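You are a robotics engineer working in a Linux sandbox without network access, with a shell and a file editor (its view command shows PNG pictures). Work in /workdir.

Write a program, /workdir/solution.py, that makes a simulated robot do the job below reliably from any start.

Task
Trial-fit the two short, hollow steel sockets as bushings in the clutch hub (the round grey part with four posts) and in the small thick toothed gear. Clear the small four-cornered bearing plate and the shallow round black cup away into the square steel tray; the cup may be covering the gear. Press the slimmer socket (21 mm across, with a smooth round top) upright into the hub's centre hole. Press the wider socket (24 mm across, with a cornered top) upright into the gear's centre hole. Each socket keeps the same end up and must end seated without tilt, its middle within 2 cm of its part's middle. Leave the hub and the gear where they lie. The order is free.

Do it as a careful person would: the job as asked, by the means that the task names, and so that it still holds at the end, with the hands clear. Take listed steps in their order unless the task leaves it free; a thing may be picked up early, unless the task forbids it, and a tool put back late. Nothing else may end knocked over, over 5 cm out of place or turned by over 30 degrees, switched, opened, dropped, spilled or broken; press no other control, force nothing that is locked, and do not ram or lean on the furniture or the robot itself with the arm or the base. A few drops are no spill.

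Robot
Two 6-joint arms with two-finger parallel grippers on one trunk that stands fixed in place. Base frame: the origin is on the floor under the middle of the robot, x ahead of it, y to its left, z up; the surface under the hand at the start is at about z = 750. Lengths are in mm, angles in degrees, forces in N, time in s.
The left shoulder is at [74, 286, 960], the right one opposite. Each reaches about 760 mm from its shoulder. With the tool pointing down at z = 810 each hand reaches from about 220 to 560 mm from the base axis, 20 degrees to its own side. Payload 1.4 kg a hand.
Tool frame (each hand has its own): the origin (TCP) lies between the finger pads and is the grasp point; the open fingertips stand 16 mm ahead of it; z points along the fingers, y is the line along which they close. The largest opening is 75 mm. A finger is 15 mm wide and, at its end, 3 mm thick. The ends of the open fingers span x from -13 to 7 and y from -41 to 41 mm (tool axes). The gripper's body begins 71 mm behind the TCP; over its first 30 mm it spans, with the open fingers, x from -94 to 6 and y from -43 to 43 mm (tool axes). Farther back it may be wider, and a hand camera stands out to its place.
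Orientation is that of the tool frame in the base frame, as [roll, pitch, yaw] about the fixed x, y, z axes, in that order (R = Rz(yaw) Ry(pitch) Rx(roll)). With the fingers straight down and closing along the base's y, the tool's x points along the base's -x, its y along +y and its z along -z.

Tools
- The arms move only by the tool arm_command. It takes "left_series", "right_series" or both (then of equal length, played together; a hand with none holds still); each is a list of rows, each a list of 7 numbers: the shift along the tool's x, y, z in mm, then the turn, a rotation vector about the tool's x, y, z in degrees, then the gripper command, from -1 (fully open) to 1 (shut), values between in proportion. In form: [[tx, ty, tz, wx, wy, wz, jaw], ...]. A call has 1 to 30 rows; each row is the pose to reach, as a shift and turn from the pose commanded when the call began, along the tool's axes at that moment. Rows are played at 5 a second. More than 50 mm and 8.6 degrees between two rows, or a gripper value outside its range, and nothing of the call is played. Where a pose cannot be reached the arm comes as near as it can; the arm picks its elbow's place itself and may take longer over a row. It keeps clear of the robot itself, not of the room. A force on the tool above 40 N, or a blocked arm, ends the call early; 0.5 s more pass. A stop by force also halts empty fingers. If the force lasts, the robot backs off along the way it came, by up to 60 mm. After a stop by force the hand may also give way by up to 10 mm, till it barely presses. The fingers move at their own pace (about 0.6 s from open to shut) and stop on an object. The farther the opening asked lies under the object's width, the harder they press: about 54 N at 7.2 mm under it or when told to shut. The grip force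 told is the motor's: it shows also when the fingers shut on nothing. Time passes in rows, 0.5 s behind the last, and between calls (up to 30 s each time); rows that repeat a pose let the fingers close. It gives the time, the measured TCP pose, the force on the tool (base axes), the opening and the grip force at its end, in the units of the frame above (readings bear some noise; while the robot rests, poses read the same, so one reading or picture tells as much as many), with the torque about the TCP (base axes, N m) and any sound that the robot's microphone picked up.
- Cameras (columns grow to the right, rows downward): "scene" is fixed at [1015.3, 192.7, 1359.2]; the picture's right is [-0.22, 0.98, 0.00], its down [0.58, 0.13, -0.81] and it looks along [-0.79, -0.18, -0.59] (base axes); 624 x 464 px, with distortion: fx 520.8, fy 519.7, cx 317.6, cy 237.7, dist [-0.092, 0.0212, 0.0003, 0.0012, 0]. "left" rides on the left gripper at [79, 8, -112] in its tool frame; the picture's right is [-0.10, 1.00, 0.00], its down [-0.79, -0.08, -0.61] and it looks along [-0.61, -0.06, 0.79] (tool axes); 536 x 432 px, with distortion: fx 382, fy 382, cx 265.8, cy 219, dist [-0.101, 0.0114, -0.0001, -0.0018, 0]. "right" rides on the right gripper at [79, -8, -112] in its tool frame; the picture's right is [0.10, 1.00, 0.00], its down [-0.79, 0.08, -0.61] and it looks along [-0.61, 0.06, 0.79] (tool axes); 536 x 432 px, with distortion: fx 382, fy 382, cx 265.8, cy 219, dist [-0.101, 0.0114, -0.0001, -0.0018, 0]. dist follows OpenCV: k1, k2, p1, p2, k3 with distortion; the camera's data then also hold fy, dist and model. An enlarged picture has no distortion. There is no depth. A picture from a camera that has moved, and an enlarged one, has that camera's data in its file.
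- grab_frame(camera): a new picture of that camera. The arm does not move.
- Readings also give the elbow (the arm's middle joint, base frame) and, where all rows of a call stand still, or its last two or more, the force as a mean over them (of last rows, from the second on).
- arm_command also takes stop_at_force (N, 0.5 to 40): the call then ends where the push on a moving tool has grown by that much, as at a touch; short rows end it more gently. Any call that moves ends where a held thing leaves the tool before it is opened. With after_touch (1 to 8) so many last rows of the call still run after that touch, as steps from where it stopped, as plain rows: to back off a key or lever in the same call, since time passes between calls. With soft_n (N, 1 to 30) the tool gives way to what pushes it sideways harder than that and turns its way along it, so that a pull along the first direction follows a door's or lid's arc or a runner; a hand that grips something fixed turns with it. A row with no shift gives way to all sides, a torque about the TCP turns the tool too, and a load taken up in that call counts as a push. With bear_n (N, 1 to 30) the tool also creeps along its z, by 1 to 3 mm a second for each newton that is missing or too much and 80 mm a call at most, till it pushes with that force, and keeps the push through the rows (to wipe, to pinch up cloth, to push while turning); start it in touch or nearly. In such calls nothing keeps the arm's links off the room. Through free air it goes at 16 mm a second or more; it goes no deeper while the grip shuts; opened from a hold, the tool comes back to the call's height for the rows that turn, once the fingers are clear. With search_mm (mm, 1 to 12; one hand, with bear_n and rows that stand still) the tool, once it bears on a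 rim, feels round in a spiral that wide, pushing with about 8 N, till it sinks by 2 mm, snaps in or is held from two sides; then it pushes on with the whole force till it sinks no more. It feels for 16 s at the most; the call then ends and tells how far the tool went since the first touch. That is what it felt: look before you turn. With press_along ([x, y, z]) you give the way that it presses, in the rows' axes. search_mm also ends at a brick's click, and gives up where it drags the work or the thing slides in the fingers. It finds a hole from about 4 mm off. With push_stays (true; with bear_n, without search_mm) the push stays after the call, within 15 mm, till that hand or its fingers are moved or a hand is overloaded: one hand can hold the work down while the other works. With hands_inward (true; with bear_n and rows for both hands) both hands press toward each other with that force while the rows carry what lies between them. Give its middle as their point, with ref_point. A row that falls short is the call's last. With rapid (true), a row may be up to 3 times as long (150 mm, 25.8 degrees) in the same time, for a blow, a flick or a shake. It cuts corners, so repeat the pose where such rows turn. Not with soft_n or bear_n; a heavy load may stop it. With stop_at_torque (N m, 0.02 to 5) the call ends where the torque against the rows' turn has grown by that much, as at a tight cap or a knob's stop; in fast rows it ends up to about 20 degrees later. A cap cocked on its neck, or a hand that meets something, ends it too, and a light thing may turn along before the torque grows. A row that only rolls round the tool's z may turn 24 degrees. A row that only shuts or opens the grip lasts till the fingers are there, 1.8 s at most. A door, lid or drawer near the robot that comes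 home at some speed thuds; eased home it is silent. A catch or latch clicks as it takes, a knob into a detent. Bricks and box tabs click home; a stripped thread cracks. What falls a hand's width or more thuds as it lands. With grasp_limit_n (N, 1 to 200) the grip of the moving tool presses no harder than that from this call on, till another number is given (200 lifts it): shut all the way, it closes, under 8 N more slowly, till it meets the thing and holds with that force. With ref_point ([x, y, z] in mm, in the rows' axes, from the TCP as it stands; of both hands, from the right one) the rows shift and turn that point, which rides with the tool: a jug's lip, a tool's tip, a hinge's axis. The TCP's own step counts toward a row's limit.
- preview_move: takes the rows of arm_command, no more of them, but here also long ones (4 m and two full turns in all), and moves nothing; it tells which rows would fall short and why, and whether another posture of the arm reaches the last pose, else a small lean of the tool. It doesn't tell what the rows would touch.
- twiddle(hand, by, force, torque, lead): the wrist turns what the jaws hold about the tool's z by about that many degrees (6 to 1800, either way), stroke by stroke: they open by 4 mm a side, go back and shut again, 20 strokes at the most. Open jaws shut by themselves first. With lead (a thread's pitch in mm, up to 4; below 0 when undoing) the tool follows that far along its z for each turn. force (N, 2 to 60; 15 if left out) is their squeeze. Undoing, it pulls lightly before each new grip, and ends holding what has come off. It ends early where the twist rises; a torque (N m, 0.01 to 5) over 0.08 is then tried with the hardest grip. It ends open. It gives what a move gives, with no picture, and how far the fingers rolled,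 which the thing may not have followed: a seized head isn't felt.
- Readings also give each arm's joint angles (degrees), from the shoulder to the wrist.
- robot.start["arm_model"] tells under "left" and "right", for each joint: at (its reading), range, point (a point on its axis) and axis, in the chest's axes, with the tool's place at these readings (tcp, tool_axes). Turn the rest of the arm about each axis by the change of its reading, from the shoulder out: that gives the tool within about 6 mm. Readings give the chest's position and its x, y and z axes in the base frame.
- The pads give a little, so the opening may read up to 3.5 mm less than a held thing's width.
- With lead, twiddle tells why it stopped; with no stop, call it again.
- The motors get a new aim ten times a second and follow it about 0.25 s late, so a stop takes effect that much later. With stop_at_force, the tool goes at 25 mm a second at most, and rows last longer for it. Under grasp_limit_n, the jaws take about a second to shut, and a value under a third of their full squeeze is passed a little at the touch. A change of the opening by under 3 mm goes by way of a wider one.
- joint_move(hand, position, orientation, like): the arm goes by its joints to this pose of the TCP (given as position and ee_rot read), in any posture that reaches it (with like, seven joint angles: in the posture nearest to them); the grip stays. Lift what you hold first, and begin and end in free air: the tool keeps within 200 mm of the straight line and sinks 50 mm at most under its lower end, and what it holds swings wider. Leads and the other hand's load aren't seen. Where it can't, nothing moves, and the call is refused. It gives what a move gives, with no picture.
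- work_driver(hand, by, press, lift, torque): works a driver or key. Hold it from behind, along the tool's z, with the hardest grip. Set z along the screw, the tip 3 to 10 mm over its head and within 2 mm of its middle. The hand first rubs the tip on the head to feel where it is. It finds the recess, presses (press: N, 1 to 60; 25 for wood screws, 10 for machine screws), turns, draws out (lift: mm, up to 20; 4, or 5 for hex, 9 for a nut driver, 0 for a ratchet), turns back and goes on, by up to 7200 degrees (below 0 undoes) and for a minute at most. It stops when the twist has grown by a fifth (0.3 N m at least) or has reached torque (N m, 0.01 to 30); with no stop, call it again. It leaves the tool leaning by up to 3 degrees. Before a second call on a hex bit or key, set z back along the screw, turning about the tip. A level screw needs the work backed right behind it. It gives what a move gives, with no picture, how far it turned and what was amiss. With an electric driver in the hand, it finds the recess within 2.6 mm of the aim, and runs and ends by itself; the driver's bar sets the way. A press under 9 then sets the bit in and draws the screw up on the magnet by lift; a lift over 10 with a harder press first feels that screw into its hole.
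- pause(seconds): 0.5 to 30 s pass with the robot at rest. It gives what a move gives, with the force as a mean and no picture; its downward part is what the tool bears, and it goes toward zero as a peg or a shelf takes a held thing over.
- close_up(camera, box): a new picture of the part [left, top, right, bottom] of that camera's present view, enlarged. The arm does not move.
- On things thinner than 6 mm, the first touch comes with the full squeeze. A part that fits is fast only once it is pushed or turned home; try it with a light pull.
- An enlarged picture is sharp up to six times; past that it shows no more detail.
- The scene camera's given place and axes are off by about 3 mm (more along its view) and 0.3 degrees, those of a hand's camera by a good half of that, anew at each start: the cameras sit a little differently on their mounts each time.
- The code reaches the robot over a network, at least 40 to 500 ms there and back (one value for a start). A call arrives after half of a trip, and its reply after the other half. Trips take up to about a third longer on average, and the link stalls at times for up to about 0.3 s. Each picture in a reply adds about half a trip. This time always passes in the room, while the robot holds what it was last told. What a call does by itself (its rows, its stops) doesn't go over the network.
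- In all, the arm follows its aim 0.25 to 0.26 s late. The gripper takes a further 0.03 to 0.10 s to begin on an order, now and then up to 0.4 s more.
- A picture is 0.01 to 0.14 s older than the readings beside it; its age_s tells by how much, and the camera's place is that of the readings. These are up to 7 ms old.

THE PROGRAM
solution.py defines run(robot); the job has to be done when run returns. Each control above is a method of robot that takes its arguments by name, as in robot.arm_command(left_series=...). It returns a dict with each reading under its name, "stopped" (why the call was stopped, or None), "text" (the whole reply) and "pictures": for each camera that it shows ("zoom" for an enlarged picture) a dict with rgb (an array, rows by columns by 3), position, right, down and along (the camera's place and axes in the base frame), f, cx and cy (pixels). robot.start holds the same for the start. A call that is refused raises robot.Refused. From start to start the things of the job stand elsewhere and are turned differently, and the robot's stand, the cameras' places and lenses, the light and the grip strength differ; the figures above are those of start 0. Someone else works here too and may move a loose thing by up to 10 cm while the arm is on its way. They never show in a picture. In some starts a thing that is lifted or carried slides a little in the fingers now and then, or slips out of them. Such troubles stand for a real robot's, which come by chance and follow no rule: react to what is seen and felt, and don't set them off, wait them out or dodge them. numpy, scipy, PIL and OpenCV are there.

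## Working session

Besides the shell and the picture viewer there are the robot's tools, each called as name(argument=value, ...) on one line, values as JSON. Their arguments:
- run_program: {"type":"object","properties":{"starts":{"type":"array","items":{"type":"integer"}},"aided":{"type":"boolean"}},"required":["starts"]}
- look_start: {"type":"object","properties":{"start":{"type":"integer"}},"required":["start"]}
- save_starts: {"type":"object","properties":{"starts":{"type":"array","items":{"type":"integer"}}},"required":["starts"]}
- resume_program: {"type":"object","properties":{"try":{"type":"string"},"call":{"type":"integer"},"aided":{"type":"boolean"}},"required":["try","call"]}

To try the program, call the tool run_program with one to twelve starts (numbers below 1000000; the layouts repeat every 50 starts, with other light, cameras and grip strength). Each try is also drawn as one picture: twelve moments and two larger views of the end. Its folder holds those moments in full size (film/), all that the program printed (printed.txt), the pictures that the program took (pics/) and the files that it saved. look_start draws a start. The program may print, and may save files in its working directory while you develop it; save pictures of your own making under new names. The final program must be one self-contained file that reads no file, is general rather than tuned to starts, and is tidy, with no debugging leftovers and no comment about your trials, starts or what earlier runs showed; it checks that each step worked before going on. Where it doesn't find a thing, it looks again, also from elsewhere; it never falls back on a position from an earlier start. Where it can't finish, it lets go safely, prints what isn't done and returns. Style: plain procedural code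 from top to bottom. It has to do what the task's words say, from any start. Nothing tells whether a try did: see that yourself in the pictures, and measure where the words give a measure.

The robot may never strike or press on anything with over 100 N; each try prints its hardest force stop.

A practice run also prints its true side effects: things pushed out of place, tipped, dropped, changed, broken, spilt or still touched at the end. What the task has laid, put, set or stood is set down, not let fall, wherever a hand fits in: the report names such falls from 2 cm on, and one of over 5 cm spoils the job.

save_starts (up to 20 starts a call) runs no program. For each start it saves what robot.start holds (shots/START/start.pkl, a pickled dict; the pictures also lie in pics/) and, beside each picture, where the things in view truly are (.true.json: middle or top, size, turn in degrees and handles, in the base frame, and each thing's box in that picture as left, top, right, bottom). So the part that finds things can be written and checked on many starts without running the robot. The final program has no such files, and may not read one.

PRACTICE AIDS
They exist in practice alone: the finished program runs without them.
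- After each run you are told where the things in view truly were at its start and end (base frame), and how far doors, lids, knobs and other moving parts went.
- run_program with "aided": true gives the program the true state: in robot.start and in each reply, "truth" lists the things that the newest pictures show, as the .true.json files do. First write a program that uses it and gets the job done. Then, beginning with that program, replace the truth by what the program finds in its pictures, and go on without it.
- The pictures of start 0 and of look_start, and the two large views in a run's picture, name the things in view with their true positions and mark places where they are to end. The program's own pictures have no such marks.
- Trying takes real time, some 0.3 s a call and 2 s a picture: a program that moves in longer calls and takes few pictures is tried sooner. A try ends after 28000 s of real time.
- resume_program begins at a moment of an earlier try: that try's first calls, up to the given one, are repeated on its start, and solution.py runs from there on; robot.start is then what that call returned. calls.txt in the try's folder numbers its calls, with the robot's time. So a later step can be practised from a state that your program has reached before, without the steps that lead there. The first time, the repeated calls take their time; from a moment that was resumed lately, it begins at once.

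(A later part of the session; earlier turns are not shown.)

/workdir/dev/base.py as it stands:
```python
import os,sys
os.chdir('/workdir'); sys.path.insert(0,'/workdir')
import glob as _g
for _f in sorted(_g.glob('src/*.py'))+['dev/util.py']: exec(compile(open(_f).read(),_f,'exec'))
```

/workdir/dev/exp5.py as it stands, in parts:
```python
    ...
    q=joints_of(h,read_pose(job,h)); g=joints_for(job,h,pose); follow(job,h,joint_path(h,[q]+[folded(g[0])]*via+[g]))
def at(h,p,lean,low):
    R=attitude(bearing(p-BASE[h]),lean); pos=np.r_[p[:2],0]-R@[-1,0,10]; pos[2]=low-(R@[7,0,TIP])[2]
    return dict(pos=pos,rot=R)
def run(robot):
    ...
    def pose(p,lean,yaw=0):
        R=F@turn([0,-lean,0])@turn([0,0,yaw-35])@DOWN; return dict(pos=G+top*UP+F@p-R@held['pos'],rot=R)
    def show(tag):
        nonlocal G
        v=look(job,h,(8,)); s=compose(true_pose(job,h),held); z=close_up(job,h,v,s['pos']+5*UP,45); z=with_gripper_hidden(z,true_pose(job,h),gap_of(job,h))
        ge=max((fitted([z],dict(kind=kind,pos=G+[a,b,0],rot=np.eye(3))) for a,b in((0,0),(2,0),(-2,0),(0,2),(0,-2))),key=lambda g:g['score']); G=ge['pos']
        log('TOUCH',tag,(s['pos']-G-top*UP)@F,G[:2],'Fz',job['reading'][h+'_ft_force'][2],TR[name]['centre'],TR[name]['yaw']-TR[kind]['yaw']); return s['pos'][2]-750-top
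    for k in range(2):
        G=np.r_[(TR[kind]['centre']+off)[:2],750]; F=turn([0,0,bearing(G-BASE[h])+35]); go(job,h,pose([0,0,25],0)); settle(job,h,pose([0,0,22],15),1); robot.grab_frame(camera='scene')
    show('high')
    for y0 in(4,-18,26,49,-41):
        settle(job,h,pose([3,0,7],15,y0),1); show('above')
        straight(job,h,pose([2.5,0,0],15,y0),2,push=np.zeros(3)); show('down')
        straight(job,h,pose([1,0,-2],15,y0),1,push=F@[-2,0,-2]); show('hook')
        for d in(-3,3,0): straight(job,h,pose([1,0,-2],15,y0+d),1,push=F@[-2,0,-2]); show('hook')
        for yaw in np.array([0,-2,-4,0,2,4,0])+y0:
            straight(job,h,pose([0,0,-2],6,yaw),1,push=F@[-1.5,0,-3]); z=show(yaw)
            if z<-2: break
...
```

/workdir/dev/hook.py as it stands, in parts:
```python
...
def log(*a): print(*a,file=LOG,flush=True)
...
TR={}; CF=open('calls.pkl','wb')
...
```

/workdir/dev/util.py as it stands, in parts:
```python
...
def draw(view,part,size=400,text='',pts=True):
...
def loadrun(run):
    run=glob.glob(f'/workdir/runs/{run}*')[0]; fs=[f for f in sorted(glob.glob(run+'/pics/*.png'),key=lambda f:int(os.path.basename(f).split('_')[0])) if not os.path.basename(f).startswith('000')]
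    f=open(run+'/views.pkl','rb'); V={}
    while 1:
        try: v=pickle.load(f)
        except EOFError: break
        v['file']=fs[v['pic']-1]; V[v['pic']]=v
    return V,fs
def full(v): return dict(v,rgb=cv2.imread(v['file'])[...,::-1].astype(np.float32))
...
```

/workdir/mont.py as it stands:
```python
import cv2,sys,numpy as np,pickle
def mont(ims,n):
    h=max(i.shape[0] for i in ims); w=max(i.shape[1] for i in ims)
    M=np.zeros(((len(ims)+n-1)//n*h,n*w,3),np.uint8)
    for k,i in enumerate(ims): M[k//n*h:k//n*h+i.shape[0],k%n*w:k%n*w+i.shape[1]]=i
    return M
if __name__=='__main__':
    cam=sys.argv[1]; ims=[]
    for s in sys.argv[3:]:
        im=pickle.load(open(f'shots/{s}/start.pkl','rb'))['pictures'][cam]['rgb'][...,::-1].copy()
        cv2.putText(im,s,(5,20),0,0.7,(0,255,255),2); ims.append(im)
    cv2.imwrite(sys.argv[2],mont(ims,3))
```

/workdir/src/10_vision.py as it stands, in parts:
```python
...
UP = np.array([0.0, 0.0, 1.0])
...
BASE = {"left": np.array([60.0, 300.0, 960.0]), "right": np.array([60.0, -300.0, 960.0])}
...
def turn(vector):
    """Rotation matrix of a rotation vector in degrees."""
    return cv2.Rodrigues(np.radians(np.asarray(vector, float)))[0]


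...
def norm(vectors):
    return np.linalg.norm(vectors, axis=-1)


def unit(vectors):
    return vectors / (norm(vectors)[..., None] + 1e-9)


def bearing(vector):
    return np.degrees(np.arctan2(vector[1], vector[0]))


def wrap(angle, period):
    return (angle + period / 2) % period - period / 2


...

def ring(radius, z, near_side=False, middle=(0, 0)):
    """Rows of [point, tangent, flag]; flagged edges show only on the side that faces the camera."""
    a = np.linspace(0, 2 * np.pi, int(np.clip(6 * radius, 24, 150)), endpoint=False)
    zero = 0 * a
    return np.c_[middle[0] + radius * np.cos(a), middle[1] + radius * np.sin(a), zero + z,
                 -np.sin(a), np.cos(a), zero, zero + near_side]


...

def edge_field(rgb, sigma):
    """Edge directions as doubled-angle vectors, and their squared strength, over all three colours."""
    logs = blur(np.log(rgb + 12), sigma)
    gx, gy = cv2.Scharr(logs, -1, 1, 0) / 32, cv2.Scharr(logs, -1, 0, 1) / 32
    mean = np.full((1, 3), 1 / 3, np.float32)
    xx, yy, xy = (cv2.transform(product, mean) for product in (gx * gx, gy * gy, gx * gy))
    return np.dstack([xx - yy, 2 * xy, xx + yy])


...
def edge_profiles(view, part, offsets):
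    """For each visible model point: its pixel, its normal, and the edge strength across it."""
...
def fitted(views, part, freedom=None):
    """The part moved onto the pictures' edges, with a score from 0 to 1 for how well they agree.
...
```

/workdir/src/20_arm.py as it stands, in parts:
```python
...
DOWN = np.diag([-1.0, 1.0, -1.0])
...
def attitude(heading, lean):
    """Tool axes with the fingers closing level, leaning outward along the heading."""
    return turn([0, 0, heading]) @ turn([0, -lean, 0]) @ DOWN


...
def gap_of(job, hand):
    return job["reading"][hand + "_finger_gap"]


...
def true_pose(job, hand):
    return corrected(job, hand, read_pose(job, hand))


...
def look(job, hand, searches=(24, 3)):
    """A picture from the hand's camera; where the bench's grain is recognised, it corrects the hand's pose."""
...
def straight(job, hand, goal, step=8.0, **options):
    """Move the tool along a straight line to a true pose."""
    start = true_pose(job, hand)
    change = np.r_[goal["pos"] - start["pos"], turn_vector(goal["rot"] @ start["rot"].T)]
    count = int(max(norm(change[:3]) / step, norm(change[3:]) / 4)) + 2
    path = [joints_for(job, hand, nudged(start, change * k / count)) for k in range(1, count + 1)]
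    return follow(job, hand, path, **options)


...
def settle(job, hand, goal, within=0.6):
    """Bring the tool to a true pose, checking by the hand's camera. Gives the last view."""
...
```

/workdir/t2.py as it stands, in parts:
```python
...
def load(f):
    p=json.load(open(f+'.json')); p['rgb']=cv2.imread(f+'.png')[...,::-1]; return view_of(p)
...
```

View /workdir/v/a3.png

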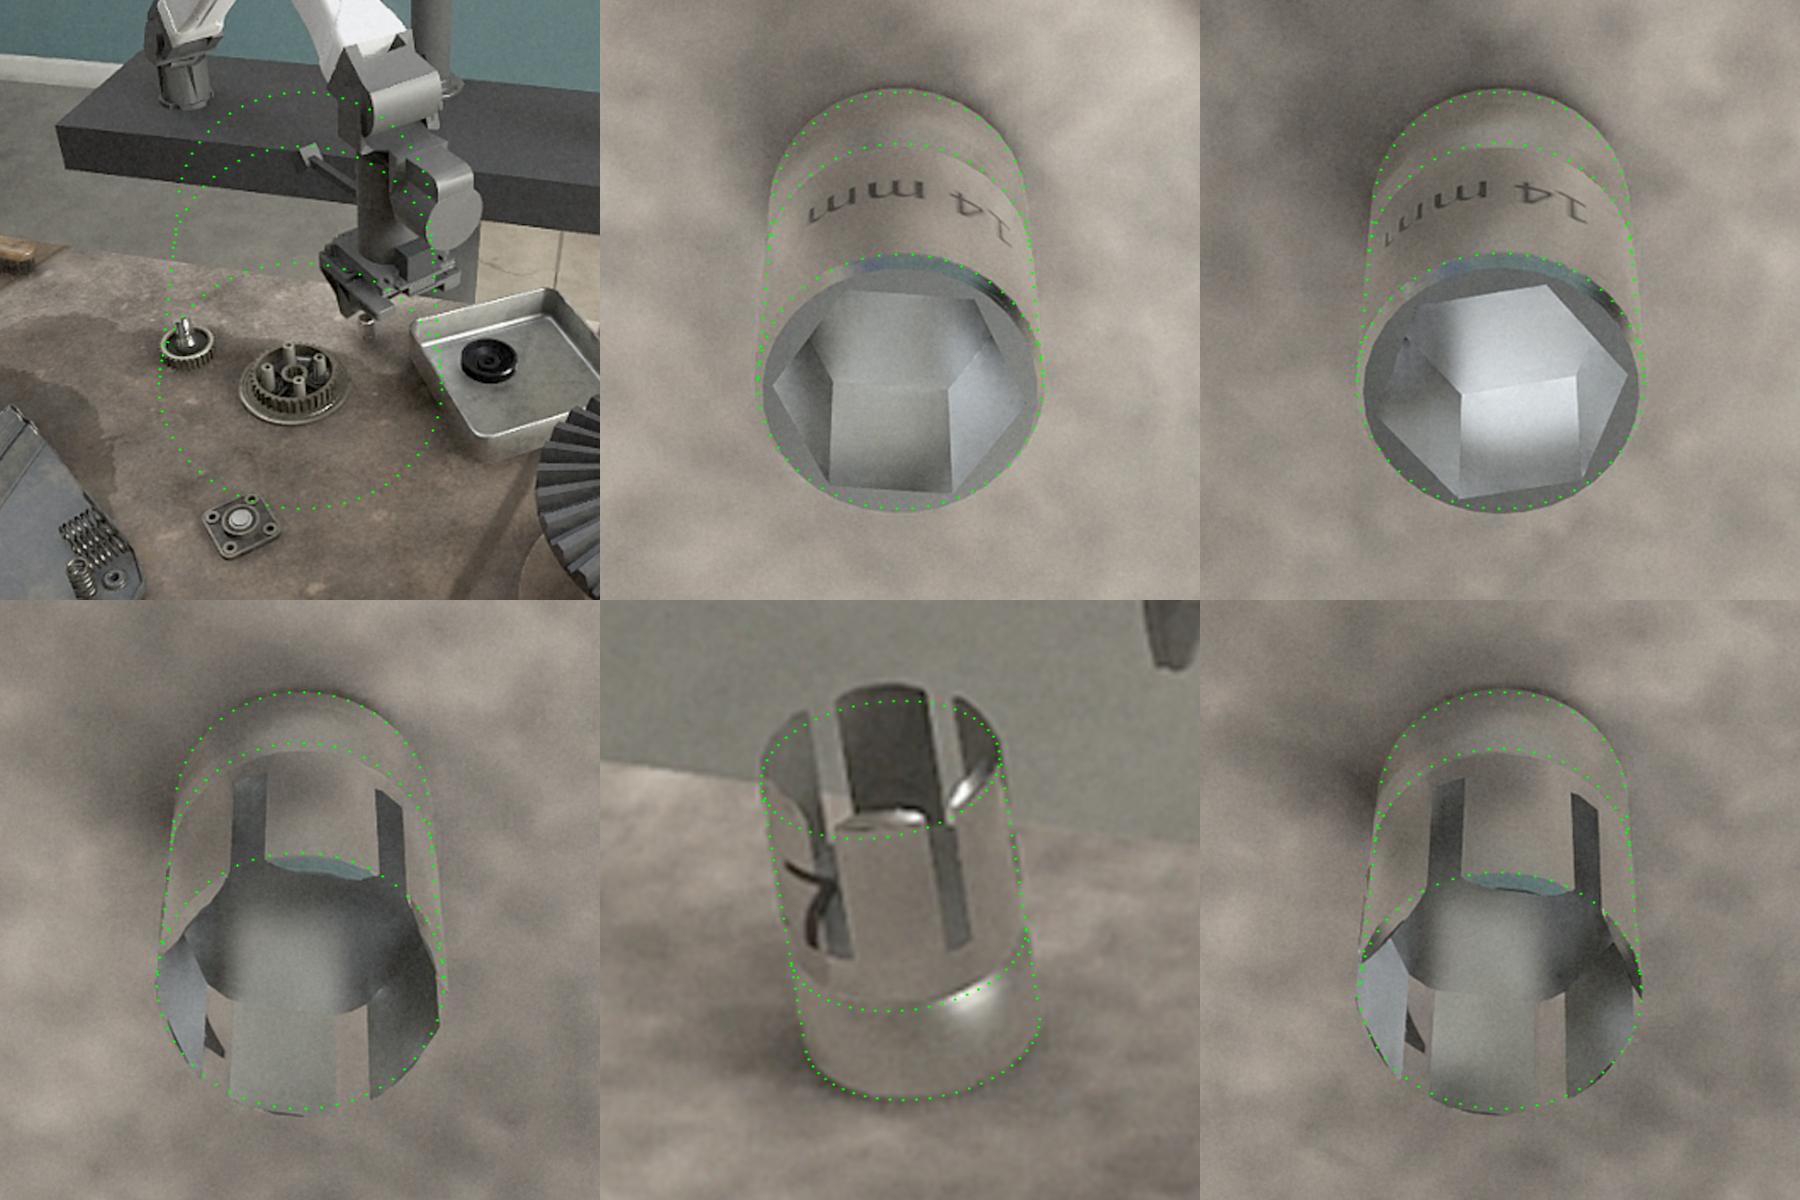

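```bash
cd /workdir && python3 - <<'EOF'
s=open('dev/exp5.py').read()
s=s.replace("def at(h,p,lean,low):\n    R=attitude(bearing(p-BASE[h]),lean)","def at(h,p,lean,low):\n    b=bearing(p-BASE[h]); R=attitude(b+wrap(TR['slim']['yaw']-b,60),lean)")
s=s.replace("R=F@turn([0,-lean,0])@turn([0,0,yaw-35])@DOWN; return dict(pos=G+top*UP+F@p-R@held['pos'],rot=R)","nonlocal F; F=turn([0,0,B+yaw+dl]); R=F@turn([0,-lean,0])@turn([0,0,-dl])@DOWN; return dict(pos=G+top*UP+F@p-R@held['pos'],rot=R)")
s=s.replace("F=turn([0,0,bearing(G-BASE[h])+35])","B=bearing(G-BASE[h]); dl=0; F=None")
a=s.index("    show('high')")
s=s[:a]+'''    show('high'); y0=wrap(45-(TR[name]['yaw']-TR[kind]['yaw']),45); c=wrap(TR[name]['yaw']-B,90); log('TOUCH corner',c,'y0',y0,gap_of(job,h))
    for rel in (30,45,15,0):
        dl=min(wrap(c-rel,90),wrap(c+rel,90),key=abs); log('TOUCH === rel',rel,dl)
        settle(job,h,pose([3,0,7],15,y0-12),1); show('above')
        straight(job,h,pose([2.5,0,0],15,y0-12),2,push=np.zeros(3)); show('down')
        for d in(-12,-8,-4,0): straight(job,h,pose([1,0,-2],15,y0+d),1,push=F@[-1.5,0,-2]); show('hook')
        for lean,yaw in ((6,0),(3,0),(3,-3),(3,3),(1.5,0),(1.5,-3),(1.5,3),(0,0)):
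            straight(job,h,pose([0,0,-2],lean,yaw+y0),1,push=F@[-1,0,-3]); z=show((lean,yaw))
            if z<-2.5: break
        if z<-2.5:
            straight(job,h,pose([0,0,-9],0,y0),1,push=F@[0,0,-2]); show('in')
            straight(job,h,pose([0,0,-11],0,y0),1,push=F@[0,0,-10]); show('press')
        straight(job,h,true_pose(job,h),push=np.zeros(3)); straight(job,h,pose([0,0,10],0,y0),2); show('out')
'''
open('dev/exp5.py','w').write(s)
EOF
cat src/10_vision.py src/20_arm.py dev/hook.py dev/exp5.py > solution.py
```

```text
(no output)
```

run_program(starts=[0], aided=true)

```text
start 0: the program ran to its end; ended at 227 s after 296 calls; force stops 0; side effects: socket is still touched; picture: runs/019_start0/film.png
truly, at the start (base frame, mm): clutch lifter plate middle [600.0, -31.0, 756.0], turned -90.0 degrees; steel soaking tray middle [378.0, 172.0, 770.0], turned 34.0 degrees; socket middle [286.0, -55.0, 764.0], turned -41.0 degrees; clutch hub middle [429.0, -39.0, 766.0], turned 176.0 degrees; oil spinner cup middle [410.0, -160.0, 772.0], turned -90.0 degrees; socket middle [291.0, -195.0, 764.0], turned 52.0 degrees; primary drive gear middle [410.0, -160.0, 757.0], turned -90.0 degrees; wire brush middle [315.0, -520.0, 770.0], turned 88.0 degrees; used clutch spring middle [638.0, -157.0, 762.0], turned -123.0 degrees; used clutch spring middle [648.0, -141.0, 762.0], turned -123.0 degrees; used clutch spring middle [658.0, -125.0, 762.0], turned -123.0 degrees; blue plastic scraper middle [424.0, -494.0, 761.0], turned 85.0 degrees; low round stool middle [616.0, 303.0, 833.0], turned -90.0 degrees
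truly, at the end (base frame, mm): clutch lifter plate middle [600.0, -31.0, 756.0], turned -90.0 degrees; steel soaking tray middle [378.0, 172.0, 770.0], turned 34.0 degrees; socket middle [430.0, -39.0, 787.0], turned -3.0 degrees; clutch hub middle [429.0, -39.0, 766.0], turned 176.0 degrees; oil spinner cup middle [410.0, -160.0, 772.0], turned -90.0 degrees; socket middle [291.0, -195.0, 764.0], turned 52.0 degrees; primary drive gear middle [410.0, -160.0, 757.0], turned -90.0 degrees; used clutch spring middle [638.0, -157.0, 762.0], turned -123.0 degrees; used clutch spring middle [648.0, -141.0, 762.0], turned -123.0 degrees; used clutch spring middle [658.0, -125.0, 762.0], turned -123.0 degrees; socket extension bar middle [694.0, 2.0, 763.0], turned -90.0 degrees; used clutch spring middle [690.0, -127.0, 770.0], turned -90.0 degrees; small nut middle [654.0, 143.0, 752.0], turned -80.0 degrees; black side panel middle [703.0, -199.0, 762.0], turned -90.0 degrees; short steel bar middle [756.0, -44.0, 755.0], turned -90.0 degrees; clutch flange bolt middle [717.0, -216.0, 757.0], turned 75.0 degrees
```

```bash
cd /workdir && grep -E "TOUCH|RESUME|^slim" runs/019_start0/log.txt | tr -s ' ' | cut -c7-; cat runs/019_start0/printed.txt | tail
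```

```text
276.5 -54.6 750. ] [277.9 -55.1 750. ] 0.8184068146743023 pic 26
high [ 0.4 0. 21.1] [420.8 -39.1] Fz -1.0 [426.0, -41.0, 801.0] -201.0
corner 29.133761080447186 y0 21.0 17.0
=== rel 30 -0.8662389195528135
above [ 2.8 -0.5 7.5] [420.5 -39.1] Fz -2.1 [429.0, -40.0, 787.0] -192.0
down [5.6 0.2 3.3] [420.5 -39. ] Fz 2.2 [430.0, -38.0, 783.0] -193.0
hook [3. 0.4 1.1] [420.4 -39.1] Fz 5.2 [428.0, -39.0, 781.0] -192.0
hook [1.5 0. 1.1] [420.5 -38.9] Fz 3.3 [428.0, -41.0, 780.0] -189.0
hook [ 0.5 -0.3 1. ] [420.4 -39. ] Fz 2.7 [427.0, -42.0, 780.0] -184.0
hook [0.1 0. 0.9] [420.6 -39. ] Fz 4.5 [427.0, -42.0, 780.0] -181.0
(6, 0) [ 0.2 -0.1 1.7] [420.5 -39. ] Fz 4.9 [428.0, -41.0, 781.0] -180.0
(3, 0) [-0.1 -0.2 1.9] [420.5 -38.8] Fz 4.2 [429.0, -40.0, 782.0] -180.0
(3, -3) [ 0.2 -0.2 1.9] [420.5 -39.1] Fz 5.1 [429.0, -40.0, 782.0] -182.0
(3, 3) [0.5 0.5 1.9] [420.7 -39.5] Fz 3.8 [429.0, -40.0, 782.0] -177.0
(1.5, 0) [ 0.4 -0. 2. ] [420.4 -39.1] Fz 4.1 [429.0, -39.0, 782.0] -179.0
(1.5, -3) [ 0.5 -0.2 2. ] [420.5 -39.2] Fz 4.7 [429.0, -39.0, 782.0] -182.0
(1.5, 3) [ 0.5 -0.1 2.1] [420.2 -39.1] Fz 3.2 [429.0, -39.0, 782.0] -177.0
(0, 0) [ 0.3 -0. 2.1] [420.5 -39. ] Fz 4.5 [429.0, -39.0, 782.0] -179.0
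out [ 1.7 -0.4 8.8] [420.5 -39.1] Fz -1.8 [430.0, -38.0, 789.0] -179.0
=== rel 45 -15.866238919552814
above [ 2. -0.7 7.7] [420.7 -39.1] Fz -2.1 [428.0, -41.0, 787.0] -192.0
down [ 6. -1.2 4.6] [420.6 -39. ] Fz 1.7 [431.0, -39.0, 784.0] -193.0
hook [ 1.1 -0.1 0.5] [420.6 -39. ] Fz 4.4 [427.0, -40.0, 780.0] -192.0
hook [ 1.1 -0.1 0.5] [420.3 -39.2] Fz 0.5 [427.0, -41.0, 780.0] -188.0
hook [ 0.7 -0.1 0.5] [420.3 -39.1] Fz 0.1 [427.0, -41.0, 780.0] -184.0
hook [0.3 0.1 0.5] [420.5 -39. ] Fz 1.2 [427.0, -41.0, 780.0] -180.0
(6, 0) [0.1 0. 1.5] [420.4 -39.3] Fz 3.7 [428.0, -40.0, 781.0] -180.0
(3, 0) [ 0.4 -0. 1.8] [420.1 -39.5] Fz 3.5 [428.0, -40.0, 781.0] -179.0
(3, -3) [ 0.2 -0.1 1.8] [420.2 -39.3] Fz 4.8 [428.0, -40.0, 781.0] -181.0
(3, 3) [0.5 0.1 1.8] [420.1 -39.3] Fz 2.7 [428.0, -40.0, 782.0] -177.0
(1.5, 0) [0.6 0.2 1.9] [420.1 -39.4] Fz 3.5 [428.0, -40.0, 782.0] -179.0
(1.5, -3) [ 0.8 -0.1 1.9] [420. -39.4] Fz 5.2 [429.0, -40.0, 782.0] -182.0
(1.5, 3) [ 0.4 -0. 2.1] [420.1 -39.3] Fz 1.7 [428.0, -40.0, 782.0] -177.0
(0, 0) [0.5 0.2 2.2] [420.1 -39.3] Fz 2.8 [429.0, -39.0, 782.0] -178.0
out [ 1.5 -0.6 9. ] [420.2 -39.4] Fz -0.6 [430.0, -39.0, 789.0] -179.0
=== rel 15 14.133761080447186
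above [2.7 1.9 6.8] [420.4 -39.3] Fz -1.8 [427.0, -39.0, 785.0] -192.0
down [ 5.2 -2. 3.8] [420.3 -39. ] Fz 2.7 [431.0, -39.0, 782.0] -192.0
hook [ 5.1 -1.7 3.4] [420.2 -39.1] Fz 6.8 [431.0, -39.0, 781.0] -192.0
hook [ 2. -0.8 3. ] [420.1 -39.2] Fz 4.4 [428.0, -41.0, 781.0] -188.0
hook [ 0.8 -0.5 2.9] [420.2 -39.3] Fz 4.3 [428.0, -42.0, 781.0] -184.0
hook [ 0.1 -0.2 2.9] [420.3 -39.3] Fz 4.5 [428.0, -42.0, 781.0] -180.0
(6, 0) [ 0.5 -0.4 3.1] [420.2 -39.3] Fz 5.2 [428.0, -41.0, 781.0] -180.0
(3, 0) [ 0.9 -0.1 3.3] [420.4 -39.7] Fz 4.2 [429.0, -40.0, 782.0] -180.0
(3, -3) [ 0.7 -0.3 3.2] [420.2 -39.4] Fz 5.6 [429.0, -40.0, 782.0] -182.0
(3, 3) [ 0.6 -0.2 3.4] [420.2 -39.3] Fz 6.0 [429.0, -40.0, 782.0] -177.0
(1.5, 0) [ 0.8 -0.4 3.4] [420.2 -39.4] Fz 5.0 [429.0, -40.0, 782.0] -179.0
(1.5, -3) [ 0.8 -0.4 3.2] [420.4 -39.5] Fz 6.3 [429.0, -40.0, 782.0] -182.0
(1.5, 3) [ 0.7 -0.3 3.3] [420.3 -39.4] Fz 5.7 [429.0, -40.0, 782.0] -178.0
(0, 0) [ 1.2 -0.4 3.4] [420.1 -39.6] Fz 5.6 [429.0, -39.0, 782.0] -179.0
out [ 0.8 -1. 6.1] [420.3 -39.4] Fz -1.4 [429.0, -40.0, 785.0] -179.0
=== rel 0 29.133761080447186
above [3.2 0.4 6.6] [420.3 -39.2] Fz 0.3 [428.0, -39.0, 785.0] -191.0
down [ 5. -1.2 3.8] [420.2 -39.1] Fz 2.5 [430.0, -38.0, 782.0] -191.0
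hook [ 4.6 -1. 3.8] [420.3 -39.2] Fz 5.7 [430.0, -39.0, 782.0] -192.0
hook [ 1.7 -1.3 3.6] [420.3 -39.4] Fz 5.8 [429.0, -41.0, 782.0] -188.0
hook [ 0.7 -1.1 3.5] [420.3 -39.3] Fz 3.8 [429.0, -42.0, 781.0] -184.0
hook [ 0.1 -0.7 3.5] [420.1 -39.5] Fz 5.3 [429.0, -43.0, 781.0] -180.0
(6, 0) [ 0.2 -0.5 3.4] [420.4 -39.4] Fz 5.6 [429.0, -41.0, 782.0] -180.0
(3, 0) [ 0.5 -0.5 3.4] [420.3 -39.5] Fz 4.8 [429.0, -40.0, 782.0] -180.0
(3, -3) [ 0.6 -0.7 3.3] [420.2 -39.4] Fz 7.2 [429.0, -40.0, 782.0] -182.0
(3, 3) [ 0.6 -0.5 3.4] [420.1 -39.4] Fz 6.0 [429.0, -40.0, 782.0] -177.0
(1.5, 0) [ 0.4 -0.9 3.3] [420.1 -39.2] Fz 4.3 [429.0, -40.0, 782.0] -179.0
(1.5, -3) [ 0.8 -0.7 3.3] [420.3 -39.5] Fz 7.4 [429.0, -40.0, 782.0] -182.0
(1.5, 3) [ 0.6 -0.5 3.4] [420.2 -39.4] Fz 4.1 [429.0, -40.0, 782.0] -177.0
(0, 0) [ 0.7 -0.6 3.3] [420.2 -39.4] Fz 4.6 [429.0, -40.0, 782.0] -179.0
out [ 1.6 -1.9 8.5] [420.3 -39.4] Fz -1.9 [430.0, -39.0, 787.0] -179.0
```

```bash
cd /workdir && python3 - <<'EOF'
s=open('dev/exp5.py').read()
a=s.index("    for rel in (30,45,15,0):")
s=s[:a]+'''    dl=min(wrap(c-45,90),wrap(c+45,90),key=abs)
    for sg in (1,-1,1,-1):
        log('TOUCH === side',sg,dl)
        settle(job,h,pose([2*sg,0,7],10*sg,y0),1)
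        straight(job,h,pose([2*sg,0,1],10*sg,y0),2,push=np.zeros(3)); look(job,h)
        for d in(-3,3,0,-2,1,0): straight(job,h,pose([1*sg,0,0],10*sg,y0+d),1,push=F@[-1.7*sg,0,-3]); show('hook')
        straight(job,h,true_pose(job,h),push=np.zeros(3)); straight(job,h,pose([0,0,10],0,y0),2); show('out')
    dl=min(wrap(c-30,90),wrap(c+30,90),key=abs); log('TOUCH === force')
    settle(job,h,pose([2,0,7],12,y0),1); straight(job,h,pose([2,0,1],12,y0),2,push=np.zeros(3)); look(job,h)
    for f in([-1.7,0,-3],[-4,0,-10],[-6,0,-20],[-8,0,-30]):
        for d in(-3,3,0): straight(job,h,pose([1,0,0],12,y0+d),1,push=F@f); show(f)
    for d in(0,-3,3,0): straight(job,h,pose([0,0,0],1,y0+d),1,push=F@[-2,0,-30]); show('up')
    straight(job,h,true_pose(job,h),push=np.zeros(3))
'''
open('dev/exp5.py','w').write(s)
s=open('src/20_arm.py').read()
s=s.replace("count = int(max(norm(change[:3]) / step, norm(change[3:]) / 4)) + 2","count = int(max(norm(change[:3]) / step, norm(change[3:]) / 4, norm(job[hand]['strain']) / 2, norm(options.get('push', np.zeros(3))) / 3)) + 2")
open('src/20_arm.py','w').write(s)
EOF
cat src/10_vision.py src/20_arm.py dev/hook.py dev/exp5.py > solution.py
```

```text
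(no output)
```

run_program(starts=[0], aided=true)

```text
start 0: the program ran to its end; ended at 229 s after 273 calls; force stops 0; side effects: socket is still touched; picture: runs/020_start0/film.png
truly, at the start (base frame, mm): clutch lifter plate middle [600.0, -31.0, 756.0], turned -90.0 degrees; steel soaking tray middle [378.0, 172.0, 770.0], turned 34.0 degrees; socket middle [286.0, -55.0, 764.0], turned -41.0 degrees; clutch hub middle [429.0, -39.0, 766.0], turned 176.0 degrees; oil spinner cup middle [410.0, -160.0, 772.0], turned -90.0 degrees; socket middle [291.0, -195.0, 764.0], turned 52.0 degrees; primary drive gear middle [410.0, -160.0, 757.0], turned -90.0 degrees; wire brush middle [315.0, -520.0, 770.0], turned 88.0 degrees; used clutch spring middle [638.0, -157.0, 762.0], turned -123.0 degrees; used clutch spring middle [648.0, -141.0, 762.0], turned -123.0 degrees; used clutch spring middle [658.0, -125.0, 762.0], turned -123.0 degrees; blue plastic scraper middle [424.0, -494.0, 761.0], turned 85.0 degrees; low round stool middle [616.0, 303.0, 833.0], turned -90.0 degrees
truly, at the end (base frame, mm): clutch lifter plate middle [600.0, -31.0, 756.0], turned -90.0 degrees; steel soaking tray middle [378.0, 172.0, 770.0], turned 34.0 degrees; socket middle [420.0, -47.0, 768.0], turned -3.0 degrees; clutch hub middle [420.0, -47.0, 766.0], turned 177.0 degrees; oil spinner cup middle [410.0, -160.0, 772.0], turned -90.0 degrees; socket middle [291.0, -195.0, 764.0], turned 52.0 degrees; primary drive gear middle [410.0, -160.0, 757.0], turned -90.0 degrees; used clutch spring middle [638.0, -157.0, 762.0], turned -123.0 degrees; used clutch spring middle [648.0, -141.0, 762.0], turned -123.0 degrees; used clutch spring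 middle [658.0, -125.0, 762.0], turned -123.0 degrees; socket extension bar middle [694.0, 2.0, 763.0], turned -90.0 degrees; used clutch spring middle [690.0, -127.0, 770.0], turned -90.0 degrees; small nut middle [654.0, 143.0, 752.0], turned -80.0 degrees; black side panel middle [703.0, -199.0, 762.0], turned -90.0 degrees; short steel bar middle [756.0, -44.0, 755.0], turned -90.0 degrees; clutch flange bolt middle [717.0, -216.0, 757.0], turned 75.0 degrees
```

```bash
cd /workdir && grep -E "TOUCH|RESUME|^slim" runs/020_start0/log.txt | tr -s ' ' | cut -c7-; cat runs/020_start0/printed.txt | tail
```

```text
276.5 -54.5 750. ] [277.9 -55.1 750. ] 0.8356225453672681 pic 27
high [-0.9 -0.6 20.5] [420.7 -39.1] Fz -0.4 [425.0, -42.0, 802.0] -201.0
corner 29.13367828852256 y0 21.0 16.6
=== side 1 -15.86632171147744
hook [ 0.6 -0.1 -1. ] [420.3 -39.1] Fz 5.0 [427.0, -40.0, 781.0] -182.0
hook [ 0.9 0. -0.9] [420.1 -39.2] Fz 2.4 [427.0, -40.0, 781.0] -177.0
hook [ 0.6 0. -1. ] [420.2 -39.2] Fz 1.3 [427.0, -40.0, 781.0] -179.0
hook [ 0.6 -0.1 -0.9] [418.3 -40.6] Fz 1.8 [426.0, -42.0, 781.0] -181.0
hook [ 0.1 -0. -0.9] [418.8 -40.3] Fz 2.2 [426.0, -42.0, 781.0] -179.0
hook [ 0.7 0.7 -1. ] [418.9 -41.2] Fz 1.0 [425.0, -42.0, 781.0] -179.0
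out [-1.4 -0.2 7.9] [418.8 -40.5] Fz 0.6 [426.0, -42.0, 790.0] -179.0
=== side -1 -15.86632171147744
hook [-19.1 0.1 1. ] [416.4 -40.9] Fz 4.2 [411.0, -52.0, 783.0] -183.0
hook [-6. 1.5 -0.1] [416. -42.8] Fz 4.4 [420.0, -45.0, 782.0] -178.0
hook [-5.4 0.8 -0.1] [415.6 -43. ] Fz 4.4 [420.0, -45.0, 781.0] -180.0
hook [-0.1 -0.1 -0.4] [411.9 -44.8] Fz 4.5 [421.0, -44.0, 781.0] -182.0
hook [-0.1 -0.1 -0.2] [411.8 -44.9] Fz 4.8 [421.0, -44.0, 781.0] -180.0
hook [-0.1 -0.2 -0.1] [411.7 -45. ] Fz 5.2 [421.0, -44.0, 781.0] -180.0
out [-9. 0.5 9.3] [411.6 -45.1] Fz -1.4 [413.0, -50.0, 791.0] -181.0
=== side 1 -15.86632171147744
hook [-0.6 0. 1.2] [411.6 -44.9] Fz 4.4 [418.0, -47.0, 783.0] -183.0
hook [-1.5 0. 1.3] [411.5 -45. ] Fz 4.5 [417.0, -47.0, 783.0] -178.0
hook [-1.6 -0.1 1.1] [411.3 -45.3] Fz 6.0 [417.0, -48.0, 783.0] -180.0
hook [-2.7 -0.3 1.2] [411.7 -45.2] Fz 5.6 [417.0, -49.0, 783.0] -182.0
hook [-2.8 -0.1 1.2] [411.5 -45.2] Fz 7.0 [416.0, -49.0, 783.0] -180.0
hook [-2.9 -0.1 1.1] [411.6 -45.2] Fz 6.7 [416.0, -49.0, 783.0] -180.0
out [-3.6 -0.8 7. ] [411.6 -45.1] Fz 0.5 [418.0, -48.0, 789.0] -180.0
=== side -1 -15.86632171147744
hook [-4.2 -0.7 0. ] [411.4 -45.2] Fz 3.7 [418.0, -47.0, 782.0] -183.0
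hook [-0.2 -0.2 -0.1] [412.6 -45. ] Fz 2.9 [422.0, -44.0, 782.0] -179.0
hook [-0.3 -0.4 -0.2] [412.6 -44.8] Fz 3.4 [422.0, -44.0, 782.0] -180.0
hook [-0.2 -0.2 -0.3] [412.4 -45.1] Fz 4.4 [422.0, -45.0, 782.0] -182.0
hook [ 0.1 -0.1 -0.3] [412.4 -45. ] Fz 3.9 [422.0, -44.0, 781.0] -181.0
hook [ 0.1 -0.1 -0.2] [412.5 -45.1] Fz 3.4 [422.0, -44.0, 782.0] -180.0
out [-0.9 -0.4 12.4] [412.7 -45.2] Fz -0.7 [420.0, -46.0, 794.0] -180.0
=== force
[-1.7, 0, -3] [0.1 0.9 1.1] [412.6 -45.1] Fz 6.0 [419.0, -47.0, 783.0] -184.0
[-1.7, 0, -3] [0.5 1. 1.2] [412.7 -45.1] Fz 3.0 [419.0, -47.0, 783.0] -178.0
[-1.7, 0, -3] [0.1 0.8 1.2] [412.6 -45. ] Fz 3.1 [419.0, -47.0, 783.0] -180.0
[-4, 0, -10] [0. 0.5 1. ] [412.7 -45.1] Fz 11.9 [419.0, -47.0, 782.0] -184.0
[-4, 0, -10] [0.3 0.6 1. ] [412.6 -45.1] Fz 11.0 [419.0, -47.0, 783.0] -179.0
[-4, 0, -10] [0.1 0.4 1. ] [412.6 -45.1] Fz 11.8 [419.0, -47.0, 782.0] -180.0
[-6, 0, -20] [ 0.1 -0.2 -1.9] [411.7 -46.2] Fz 20.5 [419.0, -48.0, 780.0] -181.0
[-6, 0, -20] [-0.2 -0.2 -2.1] [411.6 -46.5] Fz 17.2 [419.0, -49.0, 779.0] -180.0
[-6, 0, -20] [-0.1 -0.2 -2.7] [411.6 -46.5] Fz 16.7 [419.0, -49.0, 779.0] -181.0
[-8, 0, -30] [-0. -0.1 -3.4] [411.6 -46.5] Fz 23.8 [419.0, -49.0, 778.0] -181.0
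[-8, 0, -30] [-0.1 -0.4 -4.1] [411.5 -46.4] Fz 25.0 [419.0, -49.0, 778.0] -180.0
[-8, 0, -30] [ 0.1 -0.3 -4.7] [411.5 -46.5] Fz 25.3 [419.0, -49.0, 777.0] -180.0
up [-0.6 -0.2 -9. ] [411.6 -46.3] Fz 27.5 [420.0, -47.0, 772.0] -180.0
up [ 0.3 -0.2 -13.2] [411.5 -46.7] Fz 22.8 [420.0, -47.0, 769.0] -181.0
up [ 0.7 -0.2 -14.6] [411.6 -46.7] Fz 22.2 [420.0, -47.0, 768.0] -180.0
up [ 0.7 -0.3 -14.5] [411.4 -46.5] Fz 22.4 [420.0, -47.0, 768.0] -180.0
```

```bash
cd /workdir && python3 - <<'EOF'
s=open('src/10_vision.py').read()
a=s.index('def ring('); b=s.index('def edge_field(')
s=s[:a]+'''def ring(radius, z, low=False, middle=(0, 0)):
    """Rows of [point, tangent, flag]; flagged edges lie low on a socket, where it may hide them itself."""
    a = np.linspace(0, 2 * np.pi, int(np.clip(6 * radius, 24, 150)), endpoint=False)
    zero = 0 * a
    return np.c_[middle[0] + radius * np.cos(a), middle[1] + radius * np.sin(a), zero + z,
                 -np.sin(a), np.cos(a), zero, zero + low]


def line(start, end, count, low=False):
    tangent = unit(np.subtract(end, start).astype(float))
    return np.c_[np.linspace(start, end, count), np.tile(tangent, (count, 1)), np.full(count, low)]


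def all_round(edges, times):
    spins = [turn([0, 0, 360 * k / times]).T for k in range(times)]
    return np.vstack([np.c_[edges[:, :3] @ spin, edges[:, 3:6] @ spin, edges[:, 6]] for spin in spins])


SOCKETS = ("wide", "slim")
SOCKET_RADIUS, SOCKET_HEIGHT = 9.1, 28.0
SOCKET_FOOT = np.vstack([ring(9.2, 0.7, True), ring(9.2, 9.5, True)])
EDGES = {
    "hub": np.vstack([ring(12.6, 18), ring(37.2, 21), ring(51.3, 5.5), ring(55.6, 5.5)]),
    "cup": np.vstack([ring(27.9, 13.5), ring(24.5, 13.5), ring(11, 7.5), ring(6, 7.5)]),
    "gear": np.vstack([ring(26.2, 14.5), ring(21.7, 13.9), ring(12.9, 13.9), ring(8.7, 13.9)]),
    "plate": np.vstack([ring(9.6, 11), ring(13.4, 11), ring(15.6, 11),
                        all_round(np.vstack([line([26.2, -17, 5], [26.2, 17, 5], 30),
                                             ring(5.9, 5, middle=(17.5, 17.5)),
                                             ring(3.3, 5, middle=(17.5, 17.5))]), 4)]),
    "tray": all_round(line([84, -68, 39], [84, 68, 39], 70), 4),
    "stool": ring(55, 167),
    "slim": np.vstack([SOCKET_FOOT, ring(9.0, 26.8),
                       all_round(np.vstack([line([-3.4, 7.15, 28], [3.4, 7.15, 28], 10),
                                            line([8.25, 0, 14], [8.25, 0, 26], 8, True)]), 6)]),
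    "wide": np.vstack([SOCKET_FOOT,
                       all_round(np.vstack([line([-2.8, 8.65, 27.7], [2.8, 8.65, 27.7], 7),
                                            line([-3.45, 8.5, 13], [-3.45, 8.5, 26], 9, True),
                                            line([3.45, 8.5, 13], [3.45, 8.5, 26], 9, True)]), 6)]),
}
YAWS = {"plate": np.arange(0, 90, 4.0), "tray": np.arange(0, 90, 2.0),
        "slim": np.arange(0, 60, 6.0), "wide": np.arange(0, 60, 6.0)}


def outline(view, part):
    """Points and tangents of those edges of the part that the camera can see."""
    edges = part["edges"] if "edges" in part else EDGES[part["kind"]]
    if part["kind"] in SOCKETS:
        eye = unit((view["pos"] - part["pos"]) @ part["rot"] - SOCKET_HEIGHT / 2 * UP)
        outside = (norm(edges[:, :2]) > SOCKET_RADIUS - 0.2) & (edges[:, :2] @ unit(eye[:2]) > 1.5)
        mouth = edges[:, :2] + (SOCKET_HEIGHT - edges[:, 2:3]) * eye[:2] / max(eye[2], 0.01)
        inside = (norm(mouth) < SOCKET_RADIUS - 1.5) & (edges[:, 2] > 12)
        flank = SOCKET_RADIUS * unit(np.cross(eye, UP))
        edges = np.vstack([edges[(edges[:, 6] == 0) | outside | inside]] + [
            line(side * flank + 2 * UP, side * flank + 25 * UP, int(2 + 24 * norm(eye[:2]))) for side in (-1, 1)])
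    return part["pos"] + edges[:, :3] @ part["rot"].T, edges[:, 3:6] @ part["rot"].T


'''+s[b:]
open('src/10_vision.py','w').write(s)
EOF
cat >> dev/util.py <<'EOF'
def calibrate(kind,fn,p0,scenes,free=[3,3,0,0,0,5],rounds=3,step=0.1):
    """scenes: list of (views, part). coordinate search on mean edge strength."""
    p=np.array(p0,float)
    def val(p):
        t=0
        for views,part in scenes:
            for v in views:
                _,_,_,ac,pw,_=edge_profiles(v,dict(part,edges=fn(p)),np.zeros(1)); t+=(ac/(pw+0.05**2)).mean()
        return t/sum(len(v) for v,_ in scenes)
    for r in range(rounds):
        scenes[:]=[(v,fitted(v,dict(q,edges=fn(p)),free)) for v,q in scenes]
        for i in range(len(p)):
            c=[p+np.eye(len(p))[i]*d*step for d in range(-8,9)]; p=max(c,key=val)
        print(p,round(val(p),3),np.array([q['score'] for _,q in scenes]))
    return p
EOF
cat > t8.py <<'EOF'
exec(open('/workdir/dev/base.py').read())
ims=[];S=[]
for run,pic,p in(('019',26,[276.5,-54.6,750]),('017',26,[276.3,-54.3,750]),('018',29,[275.7,-150.8,750])):
    V,fs=loadrun(run); v=full(V[pic]); S.append(([v],dict(kind='slim',pos=np.array(p,float),rot=turn([0,0,v['truth']['slim']['yaw']]))))
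fn=lambda p:np.vstack([ring(p[0],p[1],True),ring(p[0],p[2],True),ring(p[3],p[4]),all_round(np.vstack([line([-3.4,p[5],28],[3.4,p[5],28],10),line([p[6],0,14],[p[6],0,26],8,True)]),6)])
calibrate('slim',fn,[9.2,.7,9.5,9,26.8,7.15,8.25],S)
for v,s in S: ims.append(draw(v[0],s,500)); print(s['pos'],bearing(s['rot'][:,0]),v[0]['truth']['slim']['yaw'])
G=pickle.load(open('v/g.pkl','rb'))
S=[(G['wide'],dict(kind='wide',pos=np.array([280.6,-195.7,750]),rot=turn([0,0,52])))]
fn=lambda p:np.vstack([ring(p[0],p[1],True),ring(p[0],p[2],True),all_round(np.vstack([line([-2.8,p[3],p[4]],[2.8,p[3],p[4]],7),line([-p[5],p[6],13],[-p[5],p[6],26],9,True),line([p[5],p[6],13],[p[5],p[6],26],9,True)]),6)])
calibrate('wide',fn,[9.2,.7,9.5,8.65,27.7,3.45,8.5],S)
s=S[0][1]; print(s['pos'],bearing(s['rot'][:,0]))
for v in G['wide']: ims.append(draw(v,s,500))
cv2.imwrite('v/a3.png',mont(ims,3))
EOF
python3 t8.py
```

```text
[ 8.4  -0.1   8.7   9.3  26.8   7.05  8.15] 0.577 [0.89 0.79 0.82]
[ 7.6  -0.9   7.9   9.3  26.8   7.05  8.15] 0.585 [0.9  0.79 0.82]
[ 6.8  -1.7   7.1   9.3  26.8   7.05  8.15] 0.585 [0.9  0.79 0.82]
[276.26 -54.85 750.  ] -40.9227843161142 -41.0
[276.17 -54.5  750.  ] -41.13184720828682 -41.0
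[ 275.55 -150.92  750.  ] -39.95207293735408 -40.0
[ 8.4  -0.1   8.7   8.55 28.    3.55  8.5 ] 0.506 [0.74]
[ 7.6  -0.9   7.9   8.55 28.1   3.55  8.5 ] 0.507 [0.77]
[ 6.8  -1.7   7.1   8.55 28.1   3.55  8.5 ] 0.506 [0.77]
[ 280.12 -195.99  750.  ] 52.204380451451485
```

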